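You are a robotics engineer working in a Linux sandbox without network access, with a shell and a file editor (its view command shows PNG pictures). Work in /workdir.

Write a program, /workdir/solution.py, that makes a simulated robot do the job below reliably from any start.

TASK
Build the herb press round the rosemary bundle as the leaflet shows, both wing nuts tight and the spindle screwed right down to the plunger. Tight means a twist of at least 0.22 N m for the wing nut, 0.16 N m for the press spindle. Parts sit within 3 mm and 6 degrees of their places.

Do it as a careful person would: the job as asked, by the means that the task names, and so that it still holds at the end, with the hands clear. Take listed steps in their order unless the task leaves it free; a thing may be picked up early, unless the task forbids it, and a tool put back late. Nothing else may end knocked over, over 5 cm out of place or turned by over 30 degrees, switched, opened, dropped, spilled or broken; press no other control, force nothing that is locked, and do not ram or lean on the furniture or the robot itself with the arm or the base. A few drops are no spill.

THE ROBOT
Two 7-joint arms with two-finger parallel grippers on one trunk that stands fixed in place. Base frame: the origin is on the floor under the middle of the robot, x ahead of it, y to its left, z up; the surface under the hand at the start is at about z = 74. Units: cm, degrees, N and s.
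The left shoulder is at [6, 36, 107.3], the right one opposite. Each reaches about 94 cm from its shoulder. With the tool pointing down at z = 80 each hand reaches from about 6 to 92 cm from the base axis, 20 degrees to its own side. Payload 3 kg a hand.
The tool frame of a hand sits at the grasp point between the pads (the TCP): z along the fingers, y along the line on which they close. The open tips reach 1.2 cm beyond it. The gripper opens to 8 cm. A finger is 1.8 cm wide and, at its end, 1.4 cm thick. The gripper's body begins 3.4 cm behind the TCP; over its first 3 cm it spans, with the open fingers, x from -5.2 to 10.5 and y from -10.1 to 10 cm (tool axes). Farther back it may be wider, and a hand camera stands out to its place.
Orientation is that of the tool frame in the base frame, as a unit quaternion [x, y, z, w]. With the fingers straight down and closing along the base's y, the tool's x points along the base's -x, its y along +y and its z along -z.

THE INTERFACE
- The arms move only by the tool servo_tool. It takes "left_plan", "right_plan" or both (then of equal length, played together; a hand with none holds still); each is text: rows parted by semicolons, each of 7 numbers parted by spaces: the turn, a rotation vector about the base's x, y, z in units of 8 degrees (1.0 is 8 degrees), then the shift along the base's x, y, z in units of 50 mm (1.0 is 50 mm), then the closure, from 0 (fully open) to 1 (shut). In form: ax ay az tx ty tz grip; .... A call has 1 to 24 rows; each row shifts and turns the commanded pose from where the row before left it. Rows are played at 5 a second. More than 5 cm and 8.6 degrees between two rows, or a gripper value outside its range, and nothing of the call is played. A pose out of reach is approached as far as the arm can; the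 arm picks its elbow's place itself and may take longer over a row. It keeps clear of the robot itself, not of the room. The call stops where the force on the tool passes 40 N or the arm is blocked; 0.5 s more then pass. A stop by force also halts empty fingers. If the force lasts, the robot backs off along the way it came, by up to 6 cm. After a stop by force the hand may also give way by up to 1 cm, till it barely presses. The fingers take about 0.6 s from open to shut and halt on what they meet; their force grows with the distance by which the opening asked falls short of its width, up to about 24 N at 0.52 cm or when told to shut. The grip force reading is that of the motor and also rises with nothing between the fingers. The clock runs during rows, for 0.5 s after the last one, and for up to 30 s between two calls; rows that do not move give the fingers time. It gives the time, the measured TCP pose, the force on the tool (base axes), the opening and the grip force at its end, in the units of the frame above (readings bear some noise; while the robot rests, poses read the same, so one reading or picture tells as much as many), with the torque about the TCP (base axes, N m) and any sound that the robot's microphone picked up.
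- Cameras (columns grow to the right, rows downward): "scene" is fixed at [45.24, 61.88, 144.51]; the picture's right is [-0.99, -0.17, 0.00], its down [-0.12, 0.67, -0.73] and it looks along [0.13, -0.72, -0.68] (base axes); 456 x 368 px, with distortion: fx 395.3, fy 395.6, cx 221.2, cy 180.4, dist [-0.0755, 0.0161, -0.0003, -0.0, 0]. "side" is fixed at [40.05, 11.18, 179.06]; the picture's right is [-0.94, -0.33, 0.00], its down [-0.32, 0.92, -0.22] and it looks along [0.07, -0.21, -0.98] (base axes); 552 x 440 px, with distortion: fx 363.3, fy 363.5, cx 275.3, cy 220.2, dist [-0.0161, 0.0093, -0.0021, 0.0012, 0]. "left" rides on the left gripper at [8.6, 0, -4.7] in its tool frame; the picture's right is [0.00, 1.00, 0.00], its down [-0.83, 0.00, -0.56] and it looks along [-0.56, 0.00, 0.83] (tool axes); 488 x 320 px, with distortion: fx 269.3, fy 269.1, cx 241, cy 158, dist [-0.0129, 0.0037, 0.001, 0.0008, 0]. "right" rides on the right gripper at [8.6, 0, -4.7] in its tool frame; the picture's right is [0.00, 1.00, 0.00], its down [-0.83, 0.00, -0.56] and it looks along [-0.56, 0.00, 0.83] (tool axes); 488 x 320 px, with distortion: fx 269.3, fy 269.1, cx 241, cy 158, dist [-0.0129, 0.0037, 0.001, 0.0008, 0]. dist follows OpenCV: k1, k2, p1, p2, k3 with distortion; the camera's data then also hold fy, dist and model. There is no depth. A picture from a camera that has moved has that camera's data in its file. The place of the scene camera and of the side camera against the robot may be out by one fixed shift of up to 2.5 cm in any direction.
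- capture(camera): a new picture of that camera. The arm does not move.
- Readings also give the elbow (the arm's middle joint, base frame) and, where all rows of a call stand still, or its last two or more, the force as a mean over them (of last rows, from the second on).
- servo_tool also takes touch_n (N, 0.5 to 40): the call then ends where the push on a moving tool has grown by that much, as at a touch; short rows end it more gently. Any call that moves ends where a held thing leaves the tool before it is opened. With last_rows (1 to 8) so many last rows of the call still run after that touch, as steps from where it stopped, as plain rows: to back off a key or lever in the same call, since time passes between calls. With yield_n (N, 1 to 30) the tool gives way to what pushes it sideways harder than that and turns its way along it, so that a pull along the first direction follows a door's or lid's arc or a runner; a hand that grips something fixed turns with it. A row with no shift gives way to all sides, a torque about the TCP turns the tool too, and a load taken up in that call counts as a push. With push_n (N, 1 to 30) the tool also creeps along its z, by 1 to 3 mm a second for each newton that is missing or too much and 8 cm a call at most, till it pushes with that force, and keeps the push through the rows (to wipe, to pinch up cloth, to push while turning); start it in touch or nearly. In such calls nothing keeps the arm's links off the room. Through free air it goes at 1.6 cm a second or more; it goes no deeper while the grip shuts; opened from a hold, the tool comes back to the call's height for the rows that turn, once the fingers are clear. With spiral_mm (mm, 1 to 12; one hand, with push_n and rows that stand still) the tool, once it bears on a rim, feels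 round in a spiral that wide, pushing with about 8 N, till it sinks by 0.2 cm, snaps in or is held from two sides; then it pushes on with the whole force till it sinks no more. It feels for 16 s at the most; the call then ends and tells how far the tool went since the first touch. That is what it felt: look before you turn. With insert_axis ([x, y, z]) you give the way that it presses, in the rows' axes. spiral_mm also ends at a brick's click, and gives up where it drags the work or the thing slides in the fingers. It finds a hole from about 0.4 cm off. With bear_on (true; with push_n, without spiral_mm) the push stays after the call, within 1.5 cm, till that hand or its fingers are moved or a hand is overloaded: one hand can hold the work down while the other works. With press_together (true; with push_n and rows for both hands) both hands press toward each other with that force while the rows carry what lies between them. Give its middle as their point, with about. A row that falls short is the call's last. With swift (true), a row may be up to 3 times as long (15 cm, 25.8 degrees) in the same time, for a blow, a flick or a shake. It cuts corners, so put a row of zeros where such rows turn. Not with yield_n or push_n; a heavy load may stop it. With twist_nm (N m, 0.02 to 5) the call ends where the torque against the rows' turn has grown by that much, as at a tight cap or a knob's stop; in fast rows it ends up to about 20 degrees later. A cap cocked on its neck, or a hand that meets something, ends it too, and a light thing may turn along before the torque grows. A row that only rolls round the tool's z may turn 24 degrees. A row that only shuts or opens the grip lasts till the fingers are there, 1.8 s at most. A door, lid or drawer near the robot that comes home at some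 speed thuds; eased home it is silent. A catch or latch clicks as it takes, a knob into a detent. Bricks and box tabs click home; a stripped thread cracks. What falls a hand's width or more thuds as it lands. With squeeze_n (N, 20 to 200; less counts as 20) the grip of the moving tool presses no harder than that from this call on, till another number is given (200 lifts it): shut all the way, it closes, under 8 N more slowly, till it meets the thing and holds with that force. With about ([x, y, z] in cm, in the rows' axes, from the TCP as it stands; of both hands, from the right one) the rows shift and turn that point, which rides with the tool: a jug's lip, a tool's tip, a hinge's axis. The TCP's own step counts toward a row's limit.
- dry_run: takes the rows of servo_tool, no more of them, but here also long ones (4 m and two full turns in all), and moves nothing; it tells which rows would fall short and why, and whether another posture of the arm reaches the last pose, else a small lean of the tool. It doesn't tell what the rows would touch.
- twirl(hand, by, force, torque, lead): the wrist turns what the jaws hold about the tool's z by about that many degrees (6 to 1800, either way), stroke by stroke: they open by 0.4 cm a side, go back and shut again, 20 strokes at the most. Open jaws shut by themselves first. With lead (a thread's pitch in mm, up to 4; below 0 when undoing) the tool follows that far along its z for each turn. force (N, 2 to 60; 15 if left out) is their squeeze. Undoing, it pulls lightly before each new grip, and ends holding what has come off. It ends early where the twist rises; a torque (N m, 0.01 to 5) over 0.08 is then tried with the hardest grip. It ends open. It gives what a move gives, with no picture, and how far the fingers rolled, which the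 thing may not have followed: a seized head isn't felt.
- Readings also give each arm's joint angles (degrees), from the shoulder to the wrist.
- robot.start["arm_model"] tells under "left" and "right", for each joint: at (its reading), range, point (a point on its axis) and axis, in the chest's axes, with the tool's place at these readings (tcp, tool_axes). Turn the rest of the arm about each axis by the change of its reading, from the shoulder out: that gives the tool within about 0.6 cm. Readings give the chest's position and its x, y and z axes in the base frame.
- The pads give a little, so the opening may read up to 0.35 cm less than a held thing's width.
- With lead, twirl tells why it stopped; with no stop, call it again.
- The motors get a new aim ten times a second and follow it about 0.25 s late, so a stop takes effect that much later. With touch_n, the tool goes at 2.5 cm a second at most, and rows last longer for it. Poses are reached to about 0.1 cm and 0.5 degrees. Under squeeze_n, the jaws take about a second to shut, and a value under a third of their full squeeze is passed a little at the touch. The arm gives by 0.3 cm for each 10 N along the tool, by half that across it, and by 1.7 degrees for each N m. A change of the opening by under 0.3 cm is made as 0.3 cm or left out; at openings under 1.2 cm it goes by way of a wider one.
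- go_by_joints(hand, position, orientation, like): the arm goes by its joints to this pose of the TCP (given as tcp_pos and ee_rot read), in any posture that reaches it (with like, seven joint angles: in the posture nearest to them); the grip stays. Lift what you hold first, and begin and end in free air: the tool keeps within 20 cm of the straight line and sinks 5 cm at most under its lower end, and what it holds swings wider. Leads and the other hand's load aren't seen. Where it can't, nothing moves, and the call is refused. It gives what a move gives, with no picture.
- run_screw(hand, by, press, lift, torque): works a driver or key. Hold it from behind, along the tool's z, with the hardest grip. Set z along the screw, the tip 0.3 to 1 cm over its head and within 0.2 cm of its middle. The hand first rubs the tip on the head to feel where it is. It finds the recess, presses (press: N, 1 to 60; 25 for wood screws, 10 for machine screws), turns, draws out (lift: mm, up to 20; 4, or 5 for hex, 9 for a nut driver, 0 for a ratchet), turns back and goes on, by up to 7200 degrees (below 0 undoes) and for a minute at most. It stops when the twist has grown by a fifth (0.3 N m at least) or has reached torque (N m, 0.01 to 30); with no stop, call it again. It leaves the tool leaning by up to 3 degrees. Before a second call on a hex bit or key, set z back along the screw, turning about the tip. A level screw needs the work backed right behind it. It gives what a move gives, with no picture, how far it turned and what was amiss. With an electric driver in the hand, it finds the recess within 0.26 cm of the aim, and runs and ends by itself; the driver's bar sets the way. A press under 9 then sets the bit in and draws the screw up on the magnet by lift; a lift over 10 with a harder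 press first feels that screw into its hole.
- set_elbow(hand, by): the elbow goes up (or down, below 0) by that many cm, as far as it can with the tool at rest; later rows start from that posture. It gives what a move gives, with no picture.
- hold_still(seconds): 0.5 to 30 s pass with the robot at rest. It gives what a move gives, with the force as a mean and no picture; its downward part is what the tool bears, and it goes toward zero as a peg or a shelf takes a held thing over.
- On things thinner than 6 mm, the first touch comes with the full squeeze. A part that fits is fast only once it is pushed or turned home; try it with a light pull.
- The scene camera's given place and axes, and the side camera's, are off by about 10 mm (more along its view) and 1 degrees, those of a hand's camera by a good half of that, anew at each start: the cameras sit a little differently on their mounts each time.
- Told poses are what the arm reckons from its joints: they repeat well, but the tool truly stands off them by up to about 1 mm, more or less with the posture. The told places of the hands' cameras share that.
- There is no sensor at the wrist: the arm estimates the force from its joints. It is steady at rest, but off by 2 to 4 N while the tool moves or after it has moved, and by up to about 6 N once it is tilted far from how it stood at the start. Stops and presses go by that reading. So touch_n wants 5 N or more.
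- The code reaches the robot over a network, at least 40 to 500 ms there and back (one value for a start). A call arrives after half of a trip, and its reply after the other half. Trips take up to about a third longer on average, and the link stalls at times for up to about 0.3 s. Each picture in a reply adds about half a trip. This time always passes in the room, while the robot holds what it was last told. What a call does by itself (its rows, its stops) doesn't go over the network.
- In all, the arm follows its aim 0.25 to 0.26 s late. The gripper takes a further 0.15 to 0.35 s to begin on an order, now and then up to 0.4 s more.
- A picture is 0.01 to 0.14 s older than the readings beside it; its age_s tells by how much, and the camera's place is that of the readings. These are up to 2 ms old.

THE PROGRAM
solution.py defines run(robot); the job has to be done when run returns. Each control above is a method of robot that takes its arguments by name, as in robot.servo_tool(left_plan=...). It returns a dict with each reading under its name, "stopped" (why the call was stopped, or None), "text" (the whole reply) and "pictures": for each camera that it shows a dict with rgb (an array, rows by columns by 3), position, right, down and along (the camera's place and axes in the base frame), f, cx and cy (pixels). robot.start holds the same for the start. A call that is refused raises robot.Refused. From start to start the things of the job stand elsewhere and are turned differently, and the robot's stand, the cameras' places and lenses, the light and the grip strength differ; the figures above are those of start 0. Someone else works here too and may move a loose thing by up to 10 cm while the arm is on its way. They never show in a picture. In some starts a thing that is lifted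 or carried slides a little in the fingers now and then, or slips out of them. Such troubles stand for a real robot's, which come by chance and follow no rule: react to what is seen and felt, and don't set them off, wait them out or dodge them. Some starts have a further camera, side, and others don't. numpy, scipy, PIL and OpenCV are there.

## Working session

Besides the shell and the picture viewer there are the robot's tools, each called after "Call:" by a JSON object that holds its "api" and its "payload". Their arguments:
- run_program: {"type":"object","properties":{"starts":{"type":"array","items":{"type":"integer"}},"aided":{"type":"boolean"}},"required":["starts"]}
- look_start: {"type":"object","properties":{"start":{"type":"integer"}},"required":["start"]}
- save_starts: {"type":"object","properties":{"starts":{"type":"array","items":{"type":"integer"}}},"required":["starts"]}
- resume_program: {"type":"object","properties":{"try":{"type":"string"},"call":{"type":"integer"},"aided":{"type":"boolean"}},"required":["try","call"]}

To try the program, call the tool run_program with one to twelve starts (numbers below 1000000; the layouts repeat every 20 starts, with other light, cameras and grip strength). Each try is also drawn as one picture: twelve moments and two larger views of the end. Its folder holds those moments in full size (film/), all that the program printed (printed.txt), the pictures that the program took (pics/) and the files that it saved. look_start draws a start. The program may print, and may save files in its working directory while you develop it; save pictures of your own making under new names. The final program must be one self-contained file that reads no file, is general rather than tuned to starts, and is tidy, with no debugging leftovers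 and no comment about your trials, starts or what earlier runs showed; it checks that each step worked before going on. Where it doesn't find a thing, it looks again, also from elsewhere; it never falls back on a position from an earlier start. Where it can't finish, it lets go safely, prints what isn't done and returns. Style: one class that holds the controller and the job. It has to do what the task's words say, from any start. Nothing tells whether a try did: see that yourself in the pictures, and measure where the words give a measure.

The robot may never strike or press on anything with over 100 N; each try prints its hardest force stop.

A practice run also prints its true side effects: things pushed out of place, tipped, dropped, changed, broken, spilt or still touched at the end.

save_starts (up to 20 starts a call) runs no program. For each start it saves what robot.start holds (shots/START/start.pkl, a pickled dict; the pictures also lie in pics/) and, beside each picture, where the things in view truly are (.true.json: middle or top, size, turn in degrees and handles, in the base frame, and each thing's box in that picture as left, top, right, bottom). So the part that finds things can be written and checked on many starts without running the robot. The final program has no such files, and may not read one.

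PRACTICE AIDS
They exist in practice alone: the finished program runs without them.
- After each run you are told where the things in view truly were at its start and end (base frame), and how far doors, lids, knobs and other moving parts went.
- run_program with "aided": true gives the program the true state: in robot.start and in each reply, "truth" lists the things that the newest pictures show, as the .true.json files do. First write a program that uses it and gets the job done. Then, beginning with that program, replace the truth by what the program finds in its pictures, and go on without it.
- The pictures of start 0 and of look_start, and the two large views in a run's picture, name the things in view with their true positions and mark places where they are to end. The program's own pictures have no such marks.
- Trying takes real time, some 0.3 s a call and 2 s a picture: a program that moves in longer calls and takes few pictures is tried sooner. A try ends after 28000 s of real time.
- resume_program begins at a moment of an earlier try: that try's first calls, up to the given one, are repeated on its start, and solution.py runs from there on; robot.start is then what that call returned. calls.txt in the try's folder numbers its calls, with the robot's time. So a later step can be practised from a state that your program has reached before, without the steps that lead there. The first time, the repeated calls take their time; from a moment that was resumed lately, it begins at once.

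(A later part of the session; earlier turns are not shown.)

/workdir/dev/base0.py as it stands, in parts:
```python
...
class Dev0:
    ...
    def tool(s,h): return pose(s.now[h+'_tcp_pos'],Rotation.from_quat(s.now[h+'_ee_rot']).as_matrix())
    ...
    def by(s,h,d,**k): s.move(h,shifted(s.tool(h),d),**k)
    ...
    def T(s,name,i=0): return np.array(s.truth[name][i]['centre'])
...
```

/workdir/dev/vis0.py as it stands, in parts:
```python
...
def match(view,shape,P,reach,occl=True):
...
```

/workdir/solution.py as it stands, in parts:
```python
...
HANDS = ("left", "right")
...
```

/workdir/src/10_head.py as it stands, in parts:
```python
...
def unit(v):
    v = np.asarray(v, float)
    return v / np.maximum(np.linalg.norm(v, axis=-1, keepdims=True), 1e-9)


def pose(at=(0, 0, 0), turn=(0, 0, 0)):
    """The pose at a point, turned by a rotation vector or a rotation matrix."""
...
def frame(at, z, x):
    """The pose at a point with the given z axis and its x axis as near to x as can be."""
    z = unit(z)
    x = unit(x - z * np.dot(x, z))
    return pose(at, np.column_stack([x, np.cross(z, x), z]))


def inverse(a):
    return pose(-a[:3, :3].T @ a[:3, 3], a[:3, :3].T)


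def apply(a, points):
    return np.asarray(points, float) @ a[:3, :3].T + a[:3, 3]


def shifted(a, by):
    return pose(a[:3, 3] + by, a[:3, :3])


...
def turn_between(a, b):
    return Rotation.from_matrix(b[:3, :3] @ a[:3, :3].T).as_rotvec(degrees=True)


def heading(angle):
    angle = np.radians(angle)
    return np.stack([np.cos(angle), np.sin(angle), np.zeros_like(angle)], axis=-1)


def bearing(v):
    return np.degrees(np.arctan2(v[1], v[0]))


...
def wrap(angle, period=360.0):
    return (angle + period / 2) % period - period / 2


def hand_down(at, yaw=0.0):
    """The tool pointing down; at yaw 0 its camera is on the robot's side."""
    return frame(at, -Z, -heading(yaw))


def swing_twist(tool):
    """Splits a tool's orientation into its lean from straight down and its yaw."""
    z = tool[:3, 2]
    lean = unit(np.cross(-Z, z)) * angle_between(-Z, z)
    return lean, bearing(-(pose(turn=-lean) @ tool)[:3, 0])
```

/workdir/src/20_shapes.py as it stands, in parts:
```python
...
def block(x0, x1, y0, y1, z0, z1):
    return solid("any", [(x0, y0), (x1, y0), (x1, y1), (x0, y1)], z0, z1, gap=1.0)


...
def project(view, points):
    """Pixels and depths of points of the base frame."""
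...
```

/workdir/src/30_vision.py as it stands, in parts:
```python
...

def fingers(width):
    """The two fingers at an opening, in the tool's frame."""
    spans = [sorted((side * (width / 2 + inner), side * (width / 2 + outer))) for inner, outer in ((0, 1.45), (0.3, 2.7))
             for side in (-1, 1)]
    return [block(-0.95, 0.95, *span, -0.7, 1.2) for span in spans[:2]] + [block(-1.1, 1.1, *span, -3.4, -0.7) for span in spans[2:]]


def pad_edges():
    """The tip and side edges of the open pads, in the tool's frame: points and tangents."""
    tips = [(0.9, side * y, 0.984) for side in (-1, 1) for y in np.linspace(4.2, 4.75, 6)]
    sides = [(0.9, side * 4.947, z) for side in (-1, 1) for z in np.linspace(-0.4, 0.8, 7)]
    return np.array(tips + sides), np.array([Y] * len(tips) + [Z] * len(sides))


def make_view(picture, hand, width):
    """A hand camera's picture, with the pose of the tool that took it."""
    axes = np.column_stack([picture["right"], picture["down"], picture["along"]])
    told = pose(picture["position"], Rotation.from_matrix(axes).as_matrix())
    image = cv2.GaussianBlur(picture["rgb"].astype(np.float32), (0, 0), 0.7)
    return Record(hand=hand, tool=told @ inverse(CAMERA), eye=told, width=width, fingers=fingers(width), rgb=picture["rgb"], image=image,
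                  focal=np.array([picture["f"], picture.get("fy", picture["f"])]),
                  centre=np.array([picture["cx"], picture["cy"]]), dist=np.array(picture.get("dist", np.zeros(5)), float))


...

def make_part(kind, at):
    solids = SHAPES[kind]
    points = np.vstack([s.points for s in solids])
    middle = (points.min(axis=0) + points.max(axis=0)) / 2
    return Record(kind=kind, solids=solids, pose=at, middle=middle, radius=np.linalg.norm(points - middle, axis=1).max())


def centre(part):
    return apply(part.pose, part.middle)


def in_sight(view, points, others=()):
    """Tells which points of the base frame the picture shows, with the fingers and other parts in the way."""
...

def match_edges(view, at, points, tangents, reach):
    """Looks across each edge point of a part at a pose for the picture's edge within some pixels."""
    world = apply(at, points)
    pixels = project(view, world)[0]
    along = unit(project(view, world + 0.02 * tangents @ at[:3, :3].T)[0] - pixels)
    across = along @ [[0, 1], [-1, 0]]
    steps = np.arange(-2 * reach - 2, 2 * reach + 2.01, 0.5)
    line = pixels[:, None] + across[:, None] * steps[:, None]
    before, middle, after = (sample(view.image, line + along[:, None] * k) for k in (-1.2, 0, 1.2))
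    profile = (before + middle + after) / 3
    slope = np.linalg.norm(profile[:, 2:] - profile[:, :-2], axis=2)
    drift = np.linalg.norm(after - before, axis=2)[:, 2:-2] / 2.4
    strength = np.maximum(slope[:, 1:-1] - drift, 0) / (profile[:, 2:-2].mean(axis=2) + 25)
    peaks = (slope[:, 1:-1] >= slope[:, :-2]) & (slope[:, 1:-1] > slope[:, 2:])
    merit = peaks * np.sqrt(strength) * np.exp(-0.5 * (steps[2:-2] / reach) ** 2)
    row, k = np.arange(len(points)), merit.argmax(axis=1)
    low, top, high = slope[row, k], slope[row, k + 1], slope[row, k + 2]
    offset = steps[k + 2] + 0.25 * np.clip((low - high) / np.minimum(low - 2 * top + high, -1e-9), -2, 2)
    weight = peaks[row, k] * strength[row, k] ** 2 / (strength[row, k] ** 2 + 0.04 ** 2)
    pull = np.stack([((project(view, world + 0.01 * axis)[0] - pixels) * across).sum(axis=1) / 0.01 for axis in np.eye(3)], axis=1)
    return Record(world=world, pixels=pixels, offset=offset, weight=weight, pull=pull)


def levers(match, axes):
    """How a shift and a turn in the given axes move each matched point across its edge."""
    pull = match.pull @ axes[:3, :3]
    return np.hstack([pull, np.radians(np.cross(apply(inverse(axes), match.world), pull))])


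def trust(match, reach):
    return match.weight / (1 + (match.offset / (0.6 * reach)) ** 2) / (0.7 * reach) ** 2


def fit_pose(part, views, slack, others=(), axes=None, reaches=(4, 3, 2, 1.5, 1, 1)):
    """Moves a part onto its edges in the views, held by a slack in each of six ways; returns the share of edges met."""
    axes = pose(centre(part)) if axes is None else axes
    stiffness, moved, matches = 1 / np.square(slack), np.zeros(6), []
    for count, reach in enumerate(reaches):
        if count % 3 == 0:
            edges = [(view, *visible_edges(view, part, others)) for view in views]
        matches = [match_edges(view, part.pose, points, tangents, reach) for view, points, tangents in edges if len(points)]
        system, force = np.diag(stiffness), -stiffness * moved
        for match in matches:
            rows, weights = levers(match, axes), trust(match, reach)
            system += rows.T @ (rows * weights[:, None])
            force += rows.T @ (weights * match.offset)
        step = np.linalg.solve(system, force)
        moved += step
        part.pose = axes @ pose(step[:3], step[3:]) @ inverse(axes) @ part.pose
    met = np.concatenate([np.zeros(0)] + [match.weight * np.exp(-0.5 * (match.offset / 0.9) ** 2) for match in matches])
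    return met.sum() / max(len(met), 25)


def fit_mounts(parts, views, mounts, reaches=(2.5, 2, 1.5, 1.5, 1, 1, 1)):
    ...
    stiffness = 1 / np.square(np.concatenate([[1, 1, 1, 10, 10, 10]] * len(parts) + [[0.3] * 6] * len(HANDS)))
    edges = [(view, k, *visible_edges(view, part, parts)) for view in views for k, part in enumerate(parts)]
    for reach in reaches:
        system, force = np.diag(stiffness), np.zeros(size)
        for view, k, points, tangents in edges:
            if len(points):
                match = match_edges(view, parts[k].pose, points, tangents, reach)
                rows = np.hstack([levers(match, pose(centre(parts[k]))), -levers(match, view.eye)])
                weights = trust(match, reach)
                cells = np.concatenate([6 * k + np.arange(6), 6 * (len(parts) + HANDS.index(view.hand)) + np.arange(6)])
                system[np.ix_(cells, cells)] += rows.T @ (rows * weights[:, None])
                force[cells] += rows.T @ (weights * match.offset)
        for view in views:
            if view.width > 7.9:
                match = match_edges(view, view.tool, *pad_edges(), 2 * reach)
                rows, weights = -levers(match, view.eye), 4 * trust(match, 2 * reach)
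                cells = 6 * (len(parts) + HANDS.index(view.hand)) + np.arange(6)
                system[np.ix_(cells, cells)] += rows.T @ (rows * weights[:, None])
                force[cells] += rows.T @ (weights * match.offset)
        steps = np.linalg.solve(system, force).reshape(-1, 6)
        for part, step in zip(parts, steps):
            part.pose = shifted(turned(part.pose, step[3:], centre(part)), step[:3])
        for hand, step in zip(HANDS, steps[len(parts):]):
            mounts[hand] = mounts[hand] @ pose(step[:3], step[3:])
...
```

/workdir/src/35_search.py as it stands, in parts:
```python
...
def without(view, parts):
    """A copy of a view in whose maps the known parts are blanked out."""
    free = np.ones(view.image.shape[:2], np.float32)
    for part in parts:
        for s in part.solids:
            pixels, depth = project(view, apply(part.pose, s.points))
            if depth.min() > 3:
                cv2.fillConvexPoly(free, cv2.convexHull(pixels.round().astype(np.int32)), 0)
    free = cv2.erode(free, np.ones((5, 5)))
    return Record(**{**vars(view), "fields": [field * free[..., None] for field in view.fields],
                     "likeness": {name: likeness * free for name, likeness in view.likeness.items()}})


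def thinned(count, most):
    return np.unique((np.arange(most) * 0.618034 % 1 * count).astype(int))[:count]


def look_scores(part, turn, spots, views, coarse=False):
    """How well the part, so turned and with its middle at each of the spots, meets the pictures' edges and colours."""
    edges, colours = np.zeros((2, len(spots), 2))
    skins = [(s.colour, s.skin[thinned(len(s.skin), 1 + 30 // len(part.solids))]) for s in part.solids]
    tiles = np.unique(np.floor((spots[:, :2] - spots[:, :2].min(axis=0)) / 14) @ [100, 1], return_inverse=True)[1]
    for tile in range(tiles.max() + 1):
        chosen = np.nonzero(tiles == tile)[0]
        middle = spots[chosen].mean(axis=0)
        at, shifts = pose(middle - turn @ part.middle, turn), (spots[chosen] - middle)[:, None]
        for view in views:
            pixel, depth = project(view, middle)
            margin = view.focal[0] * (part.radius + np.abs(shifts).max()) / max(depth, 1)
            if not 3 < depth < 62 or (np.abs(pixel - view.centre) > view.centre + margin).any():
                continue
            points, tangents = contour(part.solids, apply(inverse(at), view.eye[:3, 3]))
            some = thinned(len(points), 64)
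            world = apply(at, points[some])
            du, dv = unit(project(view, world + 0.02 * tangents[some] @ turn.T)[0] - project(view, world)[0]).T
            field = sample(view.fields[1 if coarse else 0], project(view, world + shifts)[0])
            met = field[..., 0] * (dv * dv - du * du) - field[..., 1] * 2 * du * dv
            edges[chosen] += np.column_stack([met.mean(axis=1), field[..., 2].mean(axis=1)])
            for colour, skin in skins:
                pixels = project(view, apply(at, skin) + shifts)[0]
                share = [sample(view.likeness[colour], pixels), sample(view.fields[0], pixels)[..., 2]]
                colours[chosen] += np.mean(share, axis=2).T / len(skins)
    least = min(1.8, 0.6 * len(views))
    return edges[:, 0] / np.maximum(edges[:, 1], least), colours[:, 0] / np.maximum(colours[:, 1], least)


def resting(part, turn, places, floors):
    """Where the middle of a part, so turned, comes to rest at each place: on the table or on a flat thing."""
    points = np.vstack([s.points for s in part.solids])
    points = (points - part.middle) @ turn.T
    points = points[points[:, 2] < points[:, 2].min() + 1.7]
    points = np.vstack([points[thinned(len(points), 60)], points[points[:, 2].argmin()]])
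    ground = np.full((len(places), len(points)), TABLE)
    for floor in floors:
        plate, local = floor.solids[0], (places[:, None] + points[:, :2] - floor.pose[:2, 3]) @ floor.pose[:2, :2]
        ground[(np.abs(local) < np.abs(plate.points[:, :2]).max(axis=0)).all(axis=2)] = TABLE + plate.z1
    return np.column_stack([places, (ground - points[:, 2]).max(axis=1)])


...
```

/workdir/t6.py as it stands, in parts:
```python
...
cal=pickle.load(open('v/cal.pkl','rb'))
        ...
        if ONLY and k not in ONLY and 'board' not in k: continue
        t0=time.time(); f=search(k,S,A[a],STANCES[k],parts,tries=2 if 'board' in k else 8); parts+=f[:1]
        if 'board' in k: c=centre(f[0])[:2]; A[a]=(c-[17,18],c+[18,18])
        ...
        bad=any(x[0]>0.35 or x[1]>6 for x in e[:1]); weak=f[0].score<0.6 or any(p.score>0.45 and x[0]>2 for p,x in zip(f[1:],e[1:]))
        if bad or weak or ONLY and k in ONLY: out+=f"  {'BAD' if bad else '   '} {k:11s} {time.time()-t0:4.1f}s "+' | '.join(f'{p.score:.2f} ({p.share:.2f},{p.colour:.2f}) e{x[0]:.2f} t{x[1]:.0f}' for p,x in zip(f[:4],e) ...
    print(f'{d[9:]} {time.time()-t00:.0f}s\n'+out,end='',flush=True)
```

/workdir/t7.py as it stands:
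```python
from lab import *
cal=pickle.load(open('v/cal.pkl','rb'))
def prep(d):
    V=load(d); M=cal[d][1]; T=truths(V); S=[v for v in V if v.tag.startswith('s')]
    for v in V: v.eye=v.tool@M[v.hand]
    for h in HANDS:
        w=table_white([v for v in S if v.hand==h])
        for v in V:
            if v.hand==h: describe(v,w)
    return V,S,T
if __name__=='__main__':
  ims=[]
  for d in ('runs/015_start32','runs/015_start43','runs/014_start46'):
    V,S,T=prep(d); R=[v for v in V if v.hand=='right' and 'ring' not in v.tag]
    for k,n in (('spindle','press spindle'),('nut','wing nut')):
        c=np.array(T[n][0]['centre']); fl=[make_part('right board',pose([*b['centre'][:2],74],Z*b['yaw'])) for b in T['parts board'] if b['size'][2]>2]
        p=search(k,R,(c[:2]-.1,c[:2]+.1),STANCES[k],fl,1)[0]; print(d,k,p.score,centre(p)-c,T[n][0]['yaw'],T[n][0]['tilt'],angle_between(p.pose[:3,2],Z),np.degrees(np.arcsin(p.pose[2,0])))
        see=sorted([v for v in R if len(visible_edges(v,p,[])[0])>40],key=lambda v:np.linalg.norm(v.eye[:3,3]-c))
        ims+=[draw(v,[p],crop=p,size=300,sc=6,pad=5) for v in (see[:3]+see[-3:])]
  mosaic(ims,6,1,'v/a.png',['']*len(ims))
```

View /workdir/v/a.png

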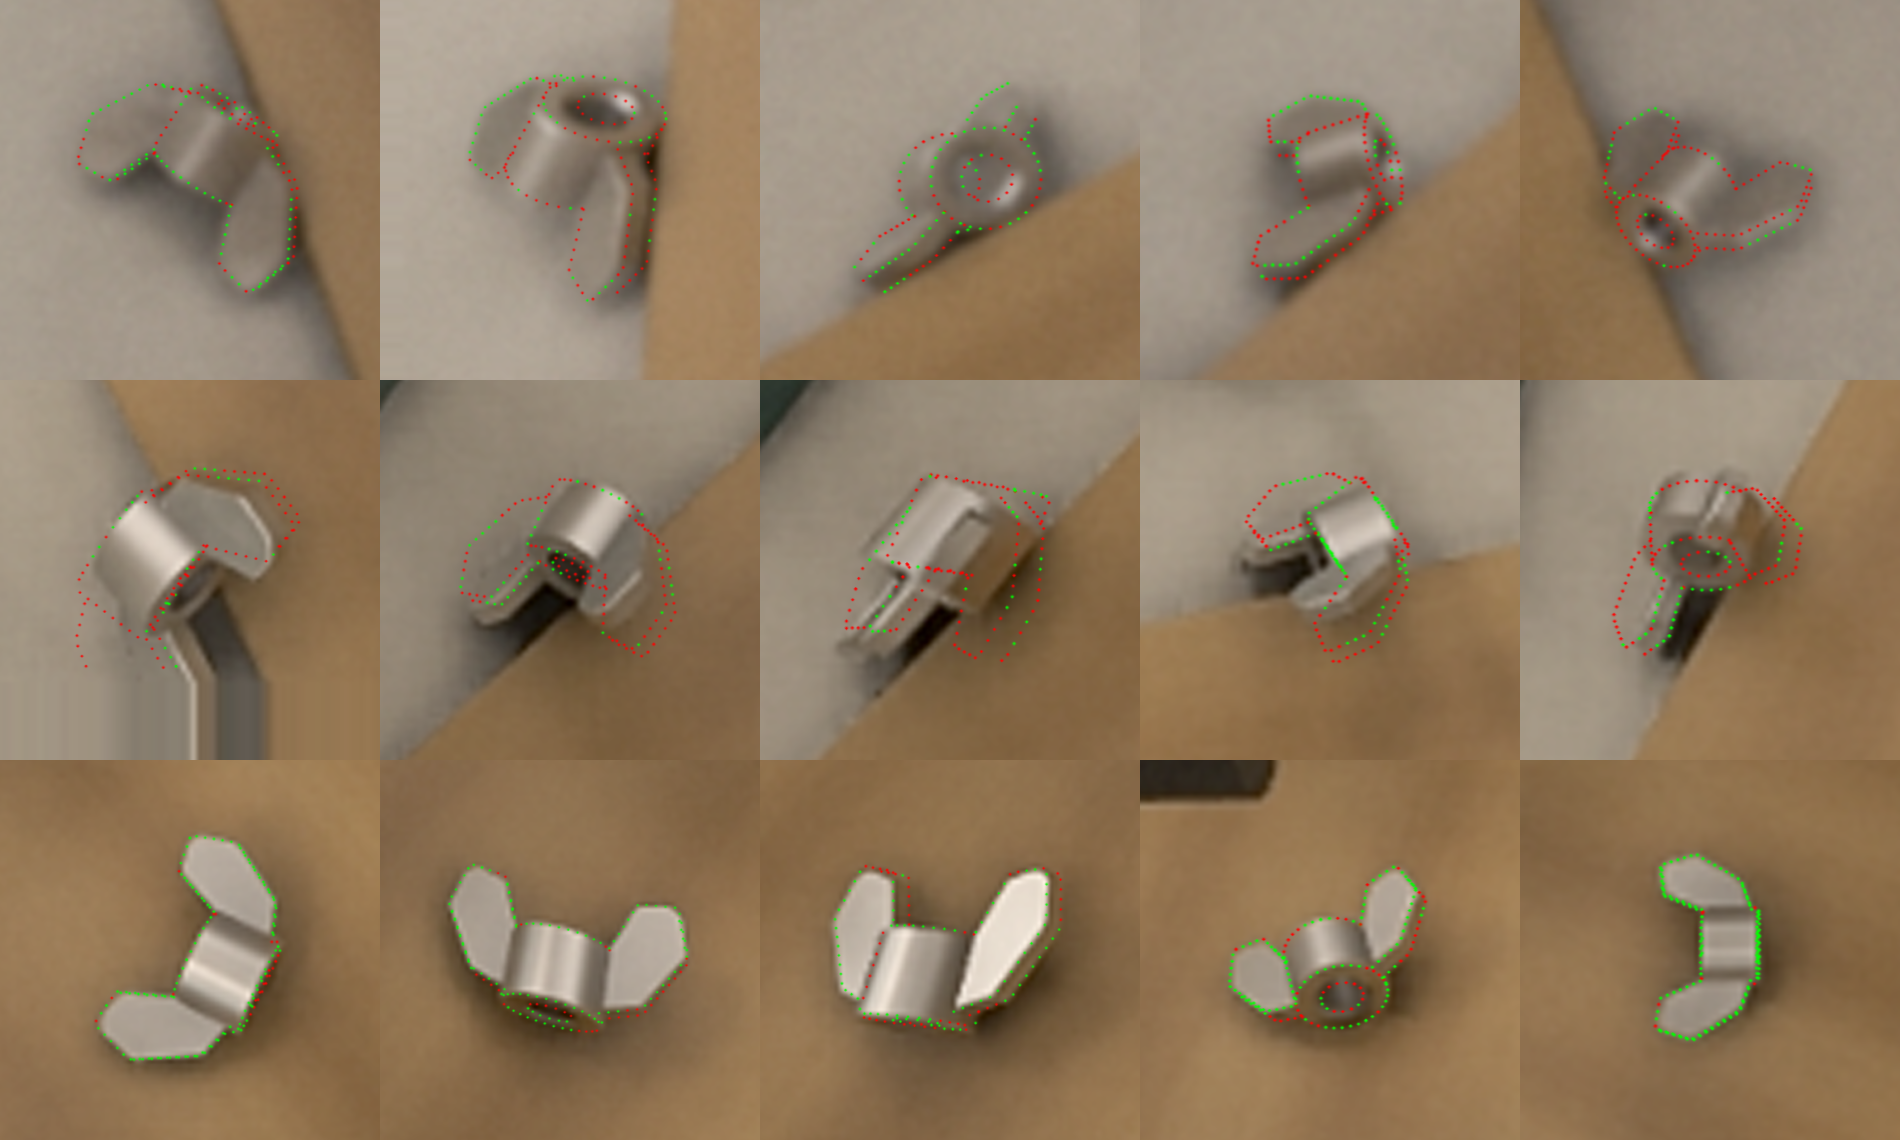

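```bash
cd /workdir
python - <<'E'
s=open('src/30_vision.py').read()
old=s[s.index('def fingers(width):'):s.index('def pad_edges')]
new='''def finger_boxes(width):
    """The two fingers at an opening, as low and high corners of boxes in the tool's frame."""
    links = [(0.9, 0, 1.42, -0.7, 1.2), (1.0, 0.2, 2.0, -2.0, -0.7), (1.1, 0.3, 2.65, -3.4, -2.0)]
    return np.sort([[(-half, side * (width / 2 + inner), z0), (half, side * (width / 2 + outer), z1)]
                    for half, inner, outer, z0, z1 in links for side in (-1, 1)], axis=1)


'''
s=s.replace(old,new).replace('''width=width, fingers=fingers(width), rgb=picture["rgb"], image=image,''','''width=width, image=image,
                  fingers=[block(*box.T.ravel()) for box in finger_boxes(width)], rgb=picture["rgb"],''')
s=s.replace('''def match_edges(view, at, points, tangents, reach):
    """Looks across each edge point of a part at a pose for the picture's edge within some pixels."""
    world = apply(at, points)
    pixels = project(view, world)[0]
''','''def match_edges(view, at, points, tangents, reach):
    """Looks across each edge point of a part at a pose for the picture's edge within some pixels, more from near by."""
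    world = apply(at, points)
    pixels, depth = project(view, world)
    zoom = np.clip(24 / depth.mean(), 1, 2.2)
    reach = reach * zoom
''')
s=s.replace('''    steps = np.arange(-2 * reach - 2, 2 * reach + 2.01, 0.5)
''','''    steps = np.arange(-int(4 * reach) - 4, int(4 * reach) + 5) / 2
''')
s=s.replace('''    return Record(world=world, pixels=pixels, offset=offset, weight=weight, pull=pull)
''','''    return Record(world=world, pixels=pixels, offset=offset, pull=pull, weight=weight,
                  trust=weight / (1 + (offset / (0.6 * reach)) ** 2) / (0.7 * reach) ** 2,
                  met=weight * np.exp(-0.5 * (offset / (0.9 * zoom)) ** 2))
''')
s=s[:s.index('def trust(')]+s[s.index('def fit_pose'):]
s=s.replace('''            rows, weights = levers(match, axes), trust(match, reach)
            system += rows.T @ (rows * weights[:, None])
            force += rows.T @ (weights * match.offset)
''','''            rows = levers(match, axes)
            system += rows.T @ (rows * match.trust[:, None])
            force += rows.T @ (match.trust * match.offset)
''')
s=s.replace('[match.weight * np.exp(-0.5 * (match.offset / 0.9) ** 2) for match in matches]','[match.met for match in matches]')
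s=s.replace('''                weights = trust(match, reach)
                cells = np.concatenate([6 * k + np.arange(6), 6 * (len(parts) + HANDS.index(view.hand)) + np.arange(6)])
                system[np.ix_(cells, cells)] += rows.T @ (rows * weights[:, None])
                force[cells] += rows.T @ (weights * match.offset)
''','''                cells = np.concatenate([6 * k + np.arange(6), 6 * (len(parts) + HANDS.index(view.hand)) + np.arange(6)])
                system[np.ix_(cells, cells)] += rows.T @ (rows * match.trust[:, None])
                force[cells] += rows.T @ (match.trust * match.offset)
''')
s=s.replace('''*pad_edges(), 2 * reach)
                rows, weights = -levers(match, view.eye), 4 * trust(match, 2 * reach)''','''*pad_edges(), reach)
                rows, weights = -levers(match, view.eye), 4 * match.trust''')
old=s[s.index('def make_part'):s.index('def centre')]
new='''def make_part(kind, at):
    """A part at a pose. Its views are those that show it there; its mate is the part that it is mounted on."""
    solids = SHAPES[kind]
    points = np.vstack([s.points for s in solids])
    middle = (points.min(axis=0) + points.max(axis=0)) / 2
    return Record(kind=kind, solids=solids, pose=at, middle=middle, radius=np.linalg.norm(points - middle, axis=1).max(),
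                  cloud=np.vstack([points] + [s.skin for s in solids]), score=0.0, views=[], mate=None)


'''
s=s.replace(old,new)
open('src/30_vision.py','w').write(s)

s=open('src/35_search.py').read()
s=s.replace('def look_scores(part, turn, spots, views, coarse=False):','def look_scores(part, turn, spots, views, coarse=False):').replace('view.fields[1 if coarse else 0]','view.fields[1 if coarse or depth < 22 else 0]')
old=s[s.index('def resting('):]
new='''def ground(places, floors):
    """The height of the table, or of a flat thing on it, at each place."""
    height = np.full(places.shape[:-1], TABLE)
    for floor in floors:
        plate, local = floor.solids[0], (places[..., :2] - floor.pose[:2, 3]) @ floor.pose[:2, :2]
        height[(np.abs(local) < plate.outline.max(axis=0)).all(axis=-1)] = TABLE + plate.z1
    return height


def resting(part, turn, places, floors):
    """Where the middle of a part, so turned, comes to rest at each place."""
    points = (part.cloud - part.middle) @ turn.T
    points = points[points[:, 2] < points[:, 2].min() + 1.7]
    points = np.vstack([points[thinned(len(points), 80)], points[points[:, 2].argmin()]])
    return np.column_stack([places, (ground(places[:, None] + points[:, :2], floors) - points[:, 2]).max(axis=1)])


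def grid(low, high, step):
    """Points that fill a box of any dimension."""
    return np.mgrid[tuple(slice(a, b + 1e-6, step) for a, b in zip(low, high))].reshape(len(low), -1).T


def rate(part, views, slack, others, **how):
    """Fits a part to the views and gives it a score, near 1 where its edges and colours are all there."""
    share = fit_pose(part, views, slack, others, **how)
    colour = look_scores(part, part.pose[:3, :3], centre(part)[None], views)[1][0]
    part.score = share / 0.7 * min(1, colour / 0.3)
    return part.score


def best_fit(part, choices, views, others, slack=(1, 1, 0.4, 10, 10, 10), **how):
    """A copy of the part at the best of many poses, given as pairs of an orientation and spots for its middle."""
    options = []
    for turn, spots in choices:
        edges, colours = look_scores(part, turn, spots, views)
        merit = edges * (colours + 0.2)
        options.append((merit.max(), pose(spots[merit.argmax()] - turn @ part.middle, turn)))
    trials = [make_part(part.kind, at) for _, at in sorted(options, key=lambda option: -option[0])[:4]]
    return max(trials, key=lambda trial: rate(trial, views, slack, others, **how))


def search(kind, views, area, others, tries=8):
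    """The likeliest poses of a kind of part that rests within an area, as parts with a score, the best first."""
    part, stances, found = make_part(kind, np.eye(4)), STANCES[kind], []
    floors = [other for other in others if other.kind in FLOORS and kind not in FLOORS]
    blanked = [without(view, [other for other in others if other.kind not in FLOORS and not other.mate]) for view in views]
    large = part.radius > 8
    places = grid(*area, 1.5 if large else 0.8)
    rough = np.zeros(len(places))
    for turn in stances.rough:
        edges, colours = look_scores(part, turn, resting(part, turn, places, floors), blanked, large)
        rough = np.maximum(rough, (np.maximum(edges, 0) + stances.lenience) * colours)
    while len(found) < tries and rough.max() > 0 and not (found and found[-1].score > SURE):
        place = places[rough.argmax()]
        rough[np.linalg.norm(places - place, axis=1) < 2.5] = 0
        near = grid(place - 2.4, place + 2.4, 0.6) if part.radius > 4 else grid(place - 1.2, place + 1.2, 0.4)
        nearest = np.argsort([np.linalg.norm(view.eye[:3, 3] - [*place, TABLE]) for view in views])
        seeing = [k for k in nearest if in_sight(views[k], np.array([[*place, TABLE + 2]]))[0]][:6]
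        choices = [(turn, resting(part, turn, near, floors)) for turn in stances.all]
        found.append(best_fit(part, choices, [blanked[k] for k in seeing], others))
        found[-1].views = [views[k] for k in seeing]
    return sorted(found, key=lambda trial: -trial.score)


def find_leaflet(cloud, behind):
    """Points on the face of the leaflet, which stands behind some x and leans back, from the points seen in space."""
    cloud = cloud[(cloud[:, 2] > TABLE + 2) & (cloud[:, 0] > behind)]
    votes = [(0, 0.0, behind + 8, [-60, 60])]
    for yaw in range(-30, 31):
        depth = cloud @ heading(yaw) - (cloud[:, 2] - TABLE) * LEAFLET.slope
        close = np.abs(depth - depth[:, None]) < 0.5
        if len(cloud) and close.sum(axis=1).max() > 8:
            k = close.sum(axis=1).argmax()
            low, high = np.percentile(cloud[close[k]] @ heading(yaw + 90), [4, 96])
            votes.append((close[k].sum(), yaw, depth[k], [min(low, high - LEAFLET.width), max(high, low + LEAFLET.width)]))
    _, yaw, depth, (low, high) = max(votes)
    across, up = grid((low, 0), (high, LEAFLET.height), 1.3).T
    return apply(pose(TABLE * Z, Z * yaw), np.column_stack([depth + up * LEAFLET.slope, across, up]))


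def spun(step, span=360, tilts=(0,), rolls=(0,)):
    """Orientations: rolled about the part's own axis, tilted about its x axis and then turned about the upright."""
    return [(pose(turn=Z * yaw) @ pose(turn=X * tilt) @ pose(turn=Z * roll))[:3, :3]
            for yaw in np.arange(0, span, step) for tilt in tilts for roll in rolls]


def round_stances(*fallen, span=360):
    upright = [np.eye(3)]
    return Record(rough=upright + spun(span / 6, span, fallen), lenience=0.05,
                  all=upright + spun(45, tilts=[14]) + spun(12, span, fallen))


SURE, LIKELY = 0.8, 0.45
FLOORS = ("left board", "right board", "base")
LEAFLET = Record(width=42, height=26.5, slope=0.364)
STANCES = {
    "left board": Record(rough=spun(8, 180), all=spun(3, 180), lenience=0.02),
    "right board": Record(rough=spun(8, 180), all=spun(3, 360), lenience=0.02),
    "base": Record(rough=spun(20, 180), all=spun(6, 180), lenience=0.1),
    "pan": round_stances(),
    "disc": round_stances(),
    "tube": round_stances(90, span=180),
    "bundle": round_stances(90, span=180),
    "plunger": round_stances(116),
    "sleeve": round_stances(90, span=180),
    "crossbar": Record(rough=spun(15, 180), all=spun(6, 180, tilts=[-90, -20, 0, 20, 90]), lenience=0.1),
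    "nut": Record(rough=spun(90, tilts=[90]), lenience=0.3,
                  all=spun(20, 180) + spun(20, tilts=[90], rolls=[-54, -18, 0, 18, 54]) + spun(20, tilts=[123])),
    "spindle": Record(rough=spun(30, tilts=[75]), all=spun(12, tilts=[70, 79], rolls=[-20, 0, 20]), lenience=0.1),
}
'''
s=s.replace(old,new)
open('src/35_search.py','w').write(s)
s=open('t6.py').read()
s=s.replace("STANCES[k],parts,tries=2 if 'board' in k else 8)","parts,tries=2 if 'board' in k else 8)").replace(" ({p.share:.2f},{p.colour:.2f})","")
s=s.replace("    print(f'{d[9:]} {time","""    W=find_leaflet(np.vstack(cal[d][2]),centre(parts[0])[0]+14)
    for l in T.get('leaflet',[]):
        q=apply(inverse(pose(l['centre'],Z*l['yaw'])),W[W[:,2]<74.1]); out+=f'  leaflet x {q[0,0]:.0f}..{q[-1,0]:.0f} y {q[0,1]:.1f}..{q[-1,1]:.1f}\\n'
    print(f'{d[9:]} {time""")
open('t6.py','w').write(s)
E
export OMP_NUM_THREADS=1 OPENBLAS_NUM_THREADS=1; (python t6.py 0 2 > v/o1.txt & python t6.py 1 2 > v/o2.txt; wait); cat v/o1.txt v/o2.txt | grep -v board
```

```text
start10 40s
start46 44s
      nut          5.8s 0.86 e0.07 t2 | 0.46 e12.00 t82 | 0.33 e14.46 t92 | 0.32 e15.26 t70
  leaflet x 25..-30 y -9.1..-9.1
start20 38s
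  leaflet x 25..-25 y -8.9..-8.9
start27 42s
      nut          4.8s 1.01 e0.04 t1 | 0.54 e20.94 t28 | 0.40 e22.96 t10 | 0.39 e0.76 t36
  leaflet x 25..-25 y -8.6..-9.5
start30 40s
start32 42s
  BAD spindle      3.2s 0.84 e0.37 t1
  leaflet x 25..-25 y -9.5..-8.6
start36 40s
  leaflet x 25..-25 y -8.5..-9.4
start39 55s
      nut          8.7s 0.72 e0.06 t0 | 0.62 e13.10 t11 | 0.45 e14.93 t14 | 0.43 e9.13 t25
  BAD nut          8.8s 0.62 e13.10 t11 | 0.45 e14.93 t14 | 0.43 e9.13 t25 | 0.42 e7.12 t6
  leaflet x 25..-27 y -9.1..-9.1
start23 51s
  BAD nut          8.3s 0.75 e0.12 t6 | 0.42 e18.07 t1 | 0.37 e18.60 t11 | 0.35 e17.65 t80
  leaflet x 28..-34 y -8.9..-8.9
start78 42s
      nut          4.1s 0.98 e0.13 t2 | 0.69 e18.25 t13 | 0.45 e0.38 t10 | 0.44 e10.71 t4
  leaflet x 25..-22 y -8.5..-9.3
start24 55s
      spindle     10.4s 0.79 e0.23 t1 | 0.78 e0.23 t0 | 0.49 e2.55 t12 | 0.49 e2.01 t10
  leaflet x 25..-23 y -8.3..-9.2
start29 53s
      nut          5.5s 0.95 e0.04 t1 | 0.55 e0.69 t1 | 0.46 e5.80 t17 | 0.28 e18.92 t14
  leaflet x 25..-25 y -8.4..-9.3
start31 40s
  leaflet x 25..-26 y -7.9..-9.7
start35 42s
      nut          3.0s 0.85 e0.05 t3 | 0.49 e7.50 t5
      nut          4.0s 0.81 e0.06 t3 | 0.51 e18.66 t6 | 0.49 e7.50 t5
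  leaflet x 25..-25 y -8.5..-9.4
start38 41s
  leaflet x 25..-23 y -8.5..-9.3
start43 54s
      nut          5.8s 0.90 e0.07 t1 | 0.73 e0.12 t1 | 0.47 e18.20 t5 | 0.39 e18.60 t8
      nut          9.0s 0.73 e0.12 t1 | 0.53 e22.47 t19 | 0.47 e18.20 t5 | 0.39 e18.60 t8
  leaflet x 29..-22 y -8.8..-9.7
```

```bash
cd /workdir && python - <<'E'
s=open('src/35_search.py').read()
s=s.replace('''        for s in part.solids:
            pixels, depth = project(view, apply(part.pose, s.points))''','''        for s in part.solids[2 if part.kind == "base" else 1 if part.kind in FLOORS else 0:]:
            pixels, depth = project(view, apply(part.pose, s.points))''')
s=s.replace('''"""A copy of a view in whose maps the known parts are blanked out."""''','''"""A copy of a view in whose maps the known parts are blanked out, but for the flat ones that others may lie on."""''')
s=s.replace("without(view, [other for other in others if other.kind not in FLOORS and not other.mate])","without(view, others)")
s=s.replace("[depth + up * LEAFLET.slope, across, up]","[depth - 0.7 + up * LEAFLET.slope, across, up]")
open('src/35_search.py','w').write(s)
E
cat > src/38_plan.py <<'E'


SIDE = {"left": 1, "right": -1}
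SHOULDER = {hand: np.array([6, 36 * side, 107.3]) for hand, side in SIDE.items()}
REACH, ROLL = 70.3, 140
HAND_BOXES = np.array([[(-2.1, -10.2, -10.3), (2.1, 10.2, -3.4)], [(-5.2, -1.8, -8.3), (-2.1, 1.8, -4.5)],
                       [(2.1, -1.6, -10.3), (11, 1.6, -4.5)], [(-4.4, -4.4, -16), (4.4, 4.4, -10.3)],
                       [(-6, -6, -27), (6, 6, -16)]])
BOX_CORNERS = grid((0, 0, 0), (1, 1, 1), 1)


def wrist_roll(hand, tool):
    """About how far the last joint stands from the middle of its range, and the yaw that belongs to this reading."""
    lean, yaw = swing_twist(tool)
    azimuth = bearing(tool[:3, 3] - SHOULDER[hand])
    middle = azimuth - 45 * SIDE[hand] - 0.7 * lean @ heading(azimuth)
    return wrap(yaw - middle), middle + wrap(yaw - middle)


def stretch(hand, tool):
    """About how far the wrist is from the shoulder."""
    forearm = unit(heading(bearing(tool[:3, 3] - SHOULDER[hand])) - 0.7 * Z)
    axis = tool[:3, 2]
    return np.linalg.norm(tool[:3, 3] - 20.7 * axis - 8.8 * unit(forearm - axis * (forearm @ axis)) - SHOULDER[hand])


def leg(hand, start, goal, step=4.5, turn=8.0, count=1):
    """The poses from a start to a goal, in even steps, that keep the wrist's roll within its range."""
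    ends = np.array([[*tool[:3, 3], *swing_twist(tool)[0], wrist_roll(hand, tool)[1]] for tool in (start, goal)])
    change = ends[1] - ends[0]
    count = max(count, np.linalg.norm(change[:3]) / step, (np.linalg.norm(change[3:6]) + abs(change[6])) / turn)
    return [pose(v[:3], v[3:6]) @ hand_down((0, 0, 0), v[6]) for v in np.linspace(*ends, int(np.ceil(count)) + 1)[1:]]


def plan_text(poses, closure):
    """The rows that lead from each pose to the next."""
    rows = [[*turn_between(a, b) / 8, *(b[:3, 3] - a[:3, 3]) / 5, closure] for a, b in zip(poses, poses[1:])]
    return ";".join(" ".join(f"{value:.5f}" for value in row) for row in rows)


def camera_pose(eye, target, right=None):
    """The tool's pose with its camera at a point and looking at another."""
    along = unit(np.subtract(target, eye))
    return frame(eye, along, np.cross(Z, along) if right is None else right) @ inverse(CAMERA)


def way_out(tool):
    """The direction in which fingers slide off what they held: upward, or backward if the tool lies flat."""
    across = tool[:3, 1]
    return unit(Z - across * across[2]) if tool[2, 2] < -0.5 else unit(0.1 * Z - tool[:3, 2])


def gaps(boxes, at, scene):
    """How near boxes at a pose come to each thing of a scene, and last to the ground."""
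    corners = apply(at, (boxes[:, :1] + BOX_CORNERS * (boxes[:, 1:] - boxes[:, :1])).reshape(-1, 3))
    near = ((scene.points > corners.min(axis=0) - 3) & (scene.points < corners.max(axis=0) + 3)).all(axis=1)
    beyond = np.abs(apply(inverse(at), scene.points[near])[:, None] - boxes.mean(axis=1)) - (boxes[:, 1] - boxes[:, 0]) / 2
    out = np.full(scene.owners[-1] + 1, 3.0)
    np.minimum.at(out, scene.owners[near], np.linalg.norm(np.maximum(beyond, 0), axis=2).min(axis=1))
    return np.append(out, (corners[:, 2] - ground(corners, scene.floors)).min())


def pose_cost(hand, tool, opening, scene):
    """How awkward a pose is for a hand, and the way out of it; infinite where it is out of reach or touches."""
    roll, reach = wrist_roll(hand, tool)[0], max(stretch(hand, shifted(tool, 7 * k * way_out(tool))) for k in (0, 1))
    if abs(roll) > ROLL or reach > REACH or tool[2, 2] > 0.1:
        return np.inf
    cost = 0.5 * (roll / ROLL) ** 4 + max(reach - 66, 0) ** 2 / 40
    for boxes, least, ample in ((HAND_BOXES, 0.4, 2.5), (finger_boxes(opening), 0.02, 0.9)):
        gap = gaps(boxes, tool, scene)
        if gap.min() > least:
            gap = np.min([gap] + [gaps(boxes, shifted(tool, out * way_out(tool)), scene) for out in (2, 5)], axis=0)
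        if gap.min() <= least:
            return np.inf
        cost += ample * (np.maximum(1 - gap[:-1] / ample, 0) ** 2).sum()
    return cost


def grips(at, opening, widths, leans, yaws=range(0, 360, 15), cost=0.0, nudge=np.eye(4), low=False):
    """Ways to take a part: the tool at a point of it, leaning about the line of closing, at any of the yaws about its axis."""
    return [Record(tool=pose(at, Y * lean) @ hand_down((0, 0, 0)) @ nudge, opening=opening, widths=widths, yaws=yaws,
                   lean=lean, cost=cost + abs(lean) / 50, low=low) for lean in leans]


def grip_frame(part):
    """The part's pose; if it lies, it is rolled about its axis till its y axis is level."""
    axis = part.pose[:3, 2]
    return part.pose if axis[2] > 0.7 else frame(part.pose[:3, 3], axis, Z)


def grip_pose(part, grip, yaw, floors):
    """The tool's pose for a grip; for a low grip the fingertips are brought down to the ground."""
    tool = grip_frame(part) @ pose(turn=Z * yaw) @ grip.tool
    if grip.low:
        tips = apply(tool, [(x, y * (grip.opening / 2 + 1.42), 1.2) for x in (-0.9, 0.9) for y in (-1, 1)])
        tool = shifted(tool, Z * (0.03 - (tips[:, 2] - ground(tips, floors)).min()))
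    return tool


BOTH_WAYS = (0, 180)
SLIGHT = (0, 12, -12, 24, -24)
STEEP = (40, -40, 55, -55, 70, -70, 90, -90)
GRIPS = {
    "pan": grips((0, 4.95, 2.6), 2.6, (0.12, 0.8), SLIGHT),
    "disc": grips((0, 0, 2.2), 7.8, (5.5, 6.2), SLIGHT[:3]) + grips((0, 0, 2.6), 7.8, (5.5, 6.2), SLIGHT[1:], cost=0.3),
    "tube": grips((0, 0, 5.4), 7.6, (4.5, 5.2), SLIGHT) + grips((0, 0, 4.6), 7.6, (4.5, 5.2), STEEP),
    "bundle": grips((0, 0, 4.6), 6.8, (3.5, 4.3), SLIGHT) + grips((0, 0, 3.9), 6.8, (3.5, 4.3), STEEP),
    "plunger": grips((0, 0, 3.1), 4.8, (1.4, 2.0), SLIGHT) + grips((0, 0, 2.7), 4.0, (1.4, 2.0), STEEP),
    "sleeve": grips((0, 0, 10.6), 4.6, (1.5, 2.1), SLIGHT) + grips((0, 0, 8), 4.6, (1.5, 2.1), (90, -90), low=True),
    "crossbar": grips((0, 0, 1.4), 6.0, (2.9, 3.4), SLIGHT[:3], BOTH_WAYS)
    + grips((0, 0, 1.8), 4.4, (2.9, 3.4), SLIGHT[:3], BOTH_WAYS, cost=1),
    "nut": grips((0, 0, 1.55), 4.0, (1.3, 1.85), (0,), BOTH_WAYS)
    + grips((0, 0, 1.5), 5.6, (1.3, 4.2), (90, -90), BOTH_WAYS, low=True)
    + [grip for skew in (0, -20, 20, -40, 40) for aside in (0, -0.5, 0.5) for grip in
       grips((0, 0, 1.2), 5.4, (1.0, 4.2), (90, -90, 123, -123), BOTH_WAYS, 1 + abs(skew) / 40 + abs(aside),
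             pose(X * aside, Z * skew), low=True)],
    "spindle": grips((0, 0, 7.6), 6.6, (3.7, 4.7), (0,), range(0, 360, 60))
    + [grip for height in (4.6, 3.6, 2.6) for opening in (3.6, 2.2) for back in (0, 0.5) for grip in
       grips((0, 0, height), opening, (0.7, 1.25), (75, -75, 90, -90), BOTH_WAYS,
             (4.6 - height) / 4 + (3.6 - opening) / 5 + back, pose(-Z * back))],
}


def seat(mate, at, entry, drop=0.0, opening=None, yaws=range(0, 360, 15), snug=True, threaded=False):
    """A place on another part: how far above it the first touch may come, how far above it the part is let go."""
    return Record(mate=mate, offset=pose(at), entry=entry, drop=drop, opening=opening, yaws=yaws, snug=snug, threaded=threaded)


THREADS = {
    "nut": Record(pitch=0.14, depth=0.8, stroke=180, flats=180, torque=0.22),
    "spindle": Record(pitch=0.5, depth=2.5, stroke=240, flats=60, torque=0.16),
}
E
```

```text
(no output)
```

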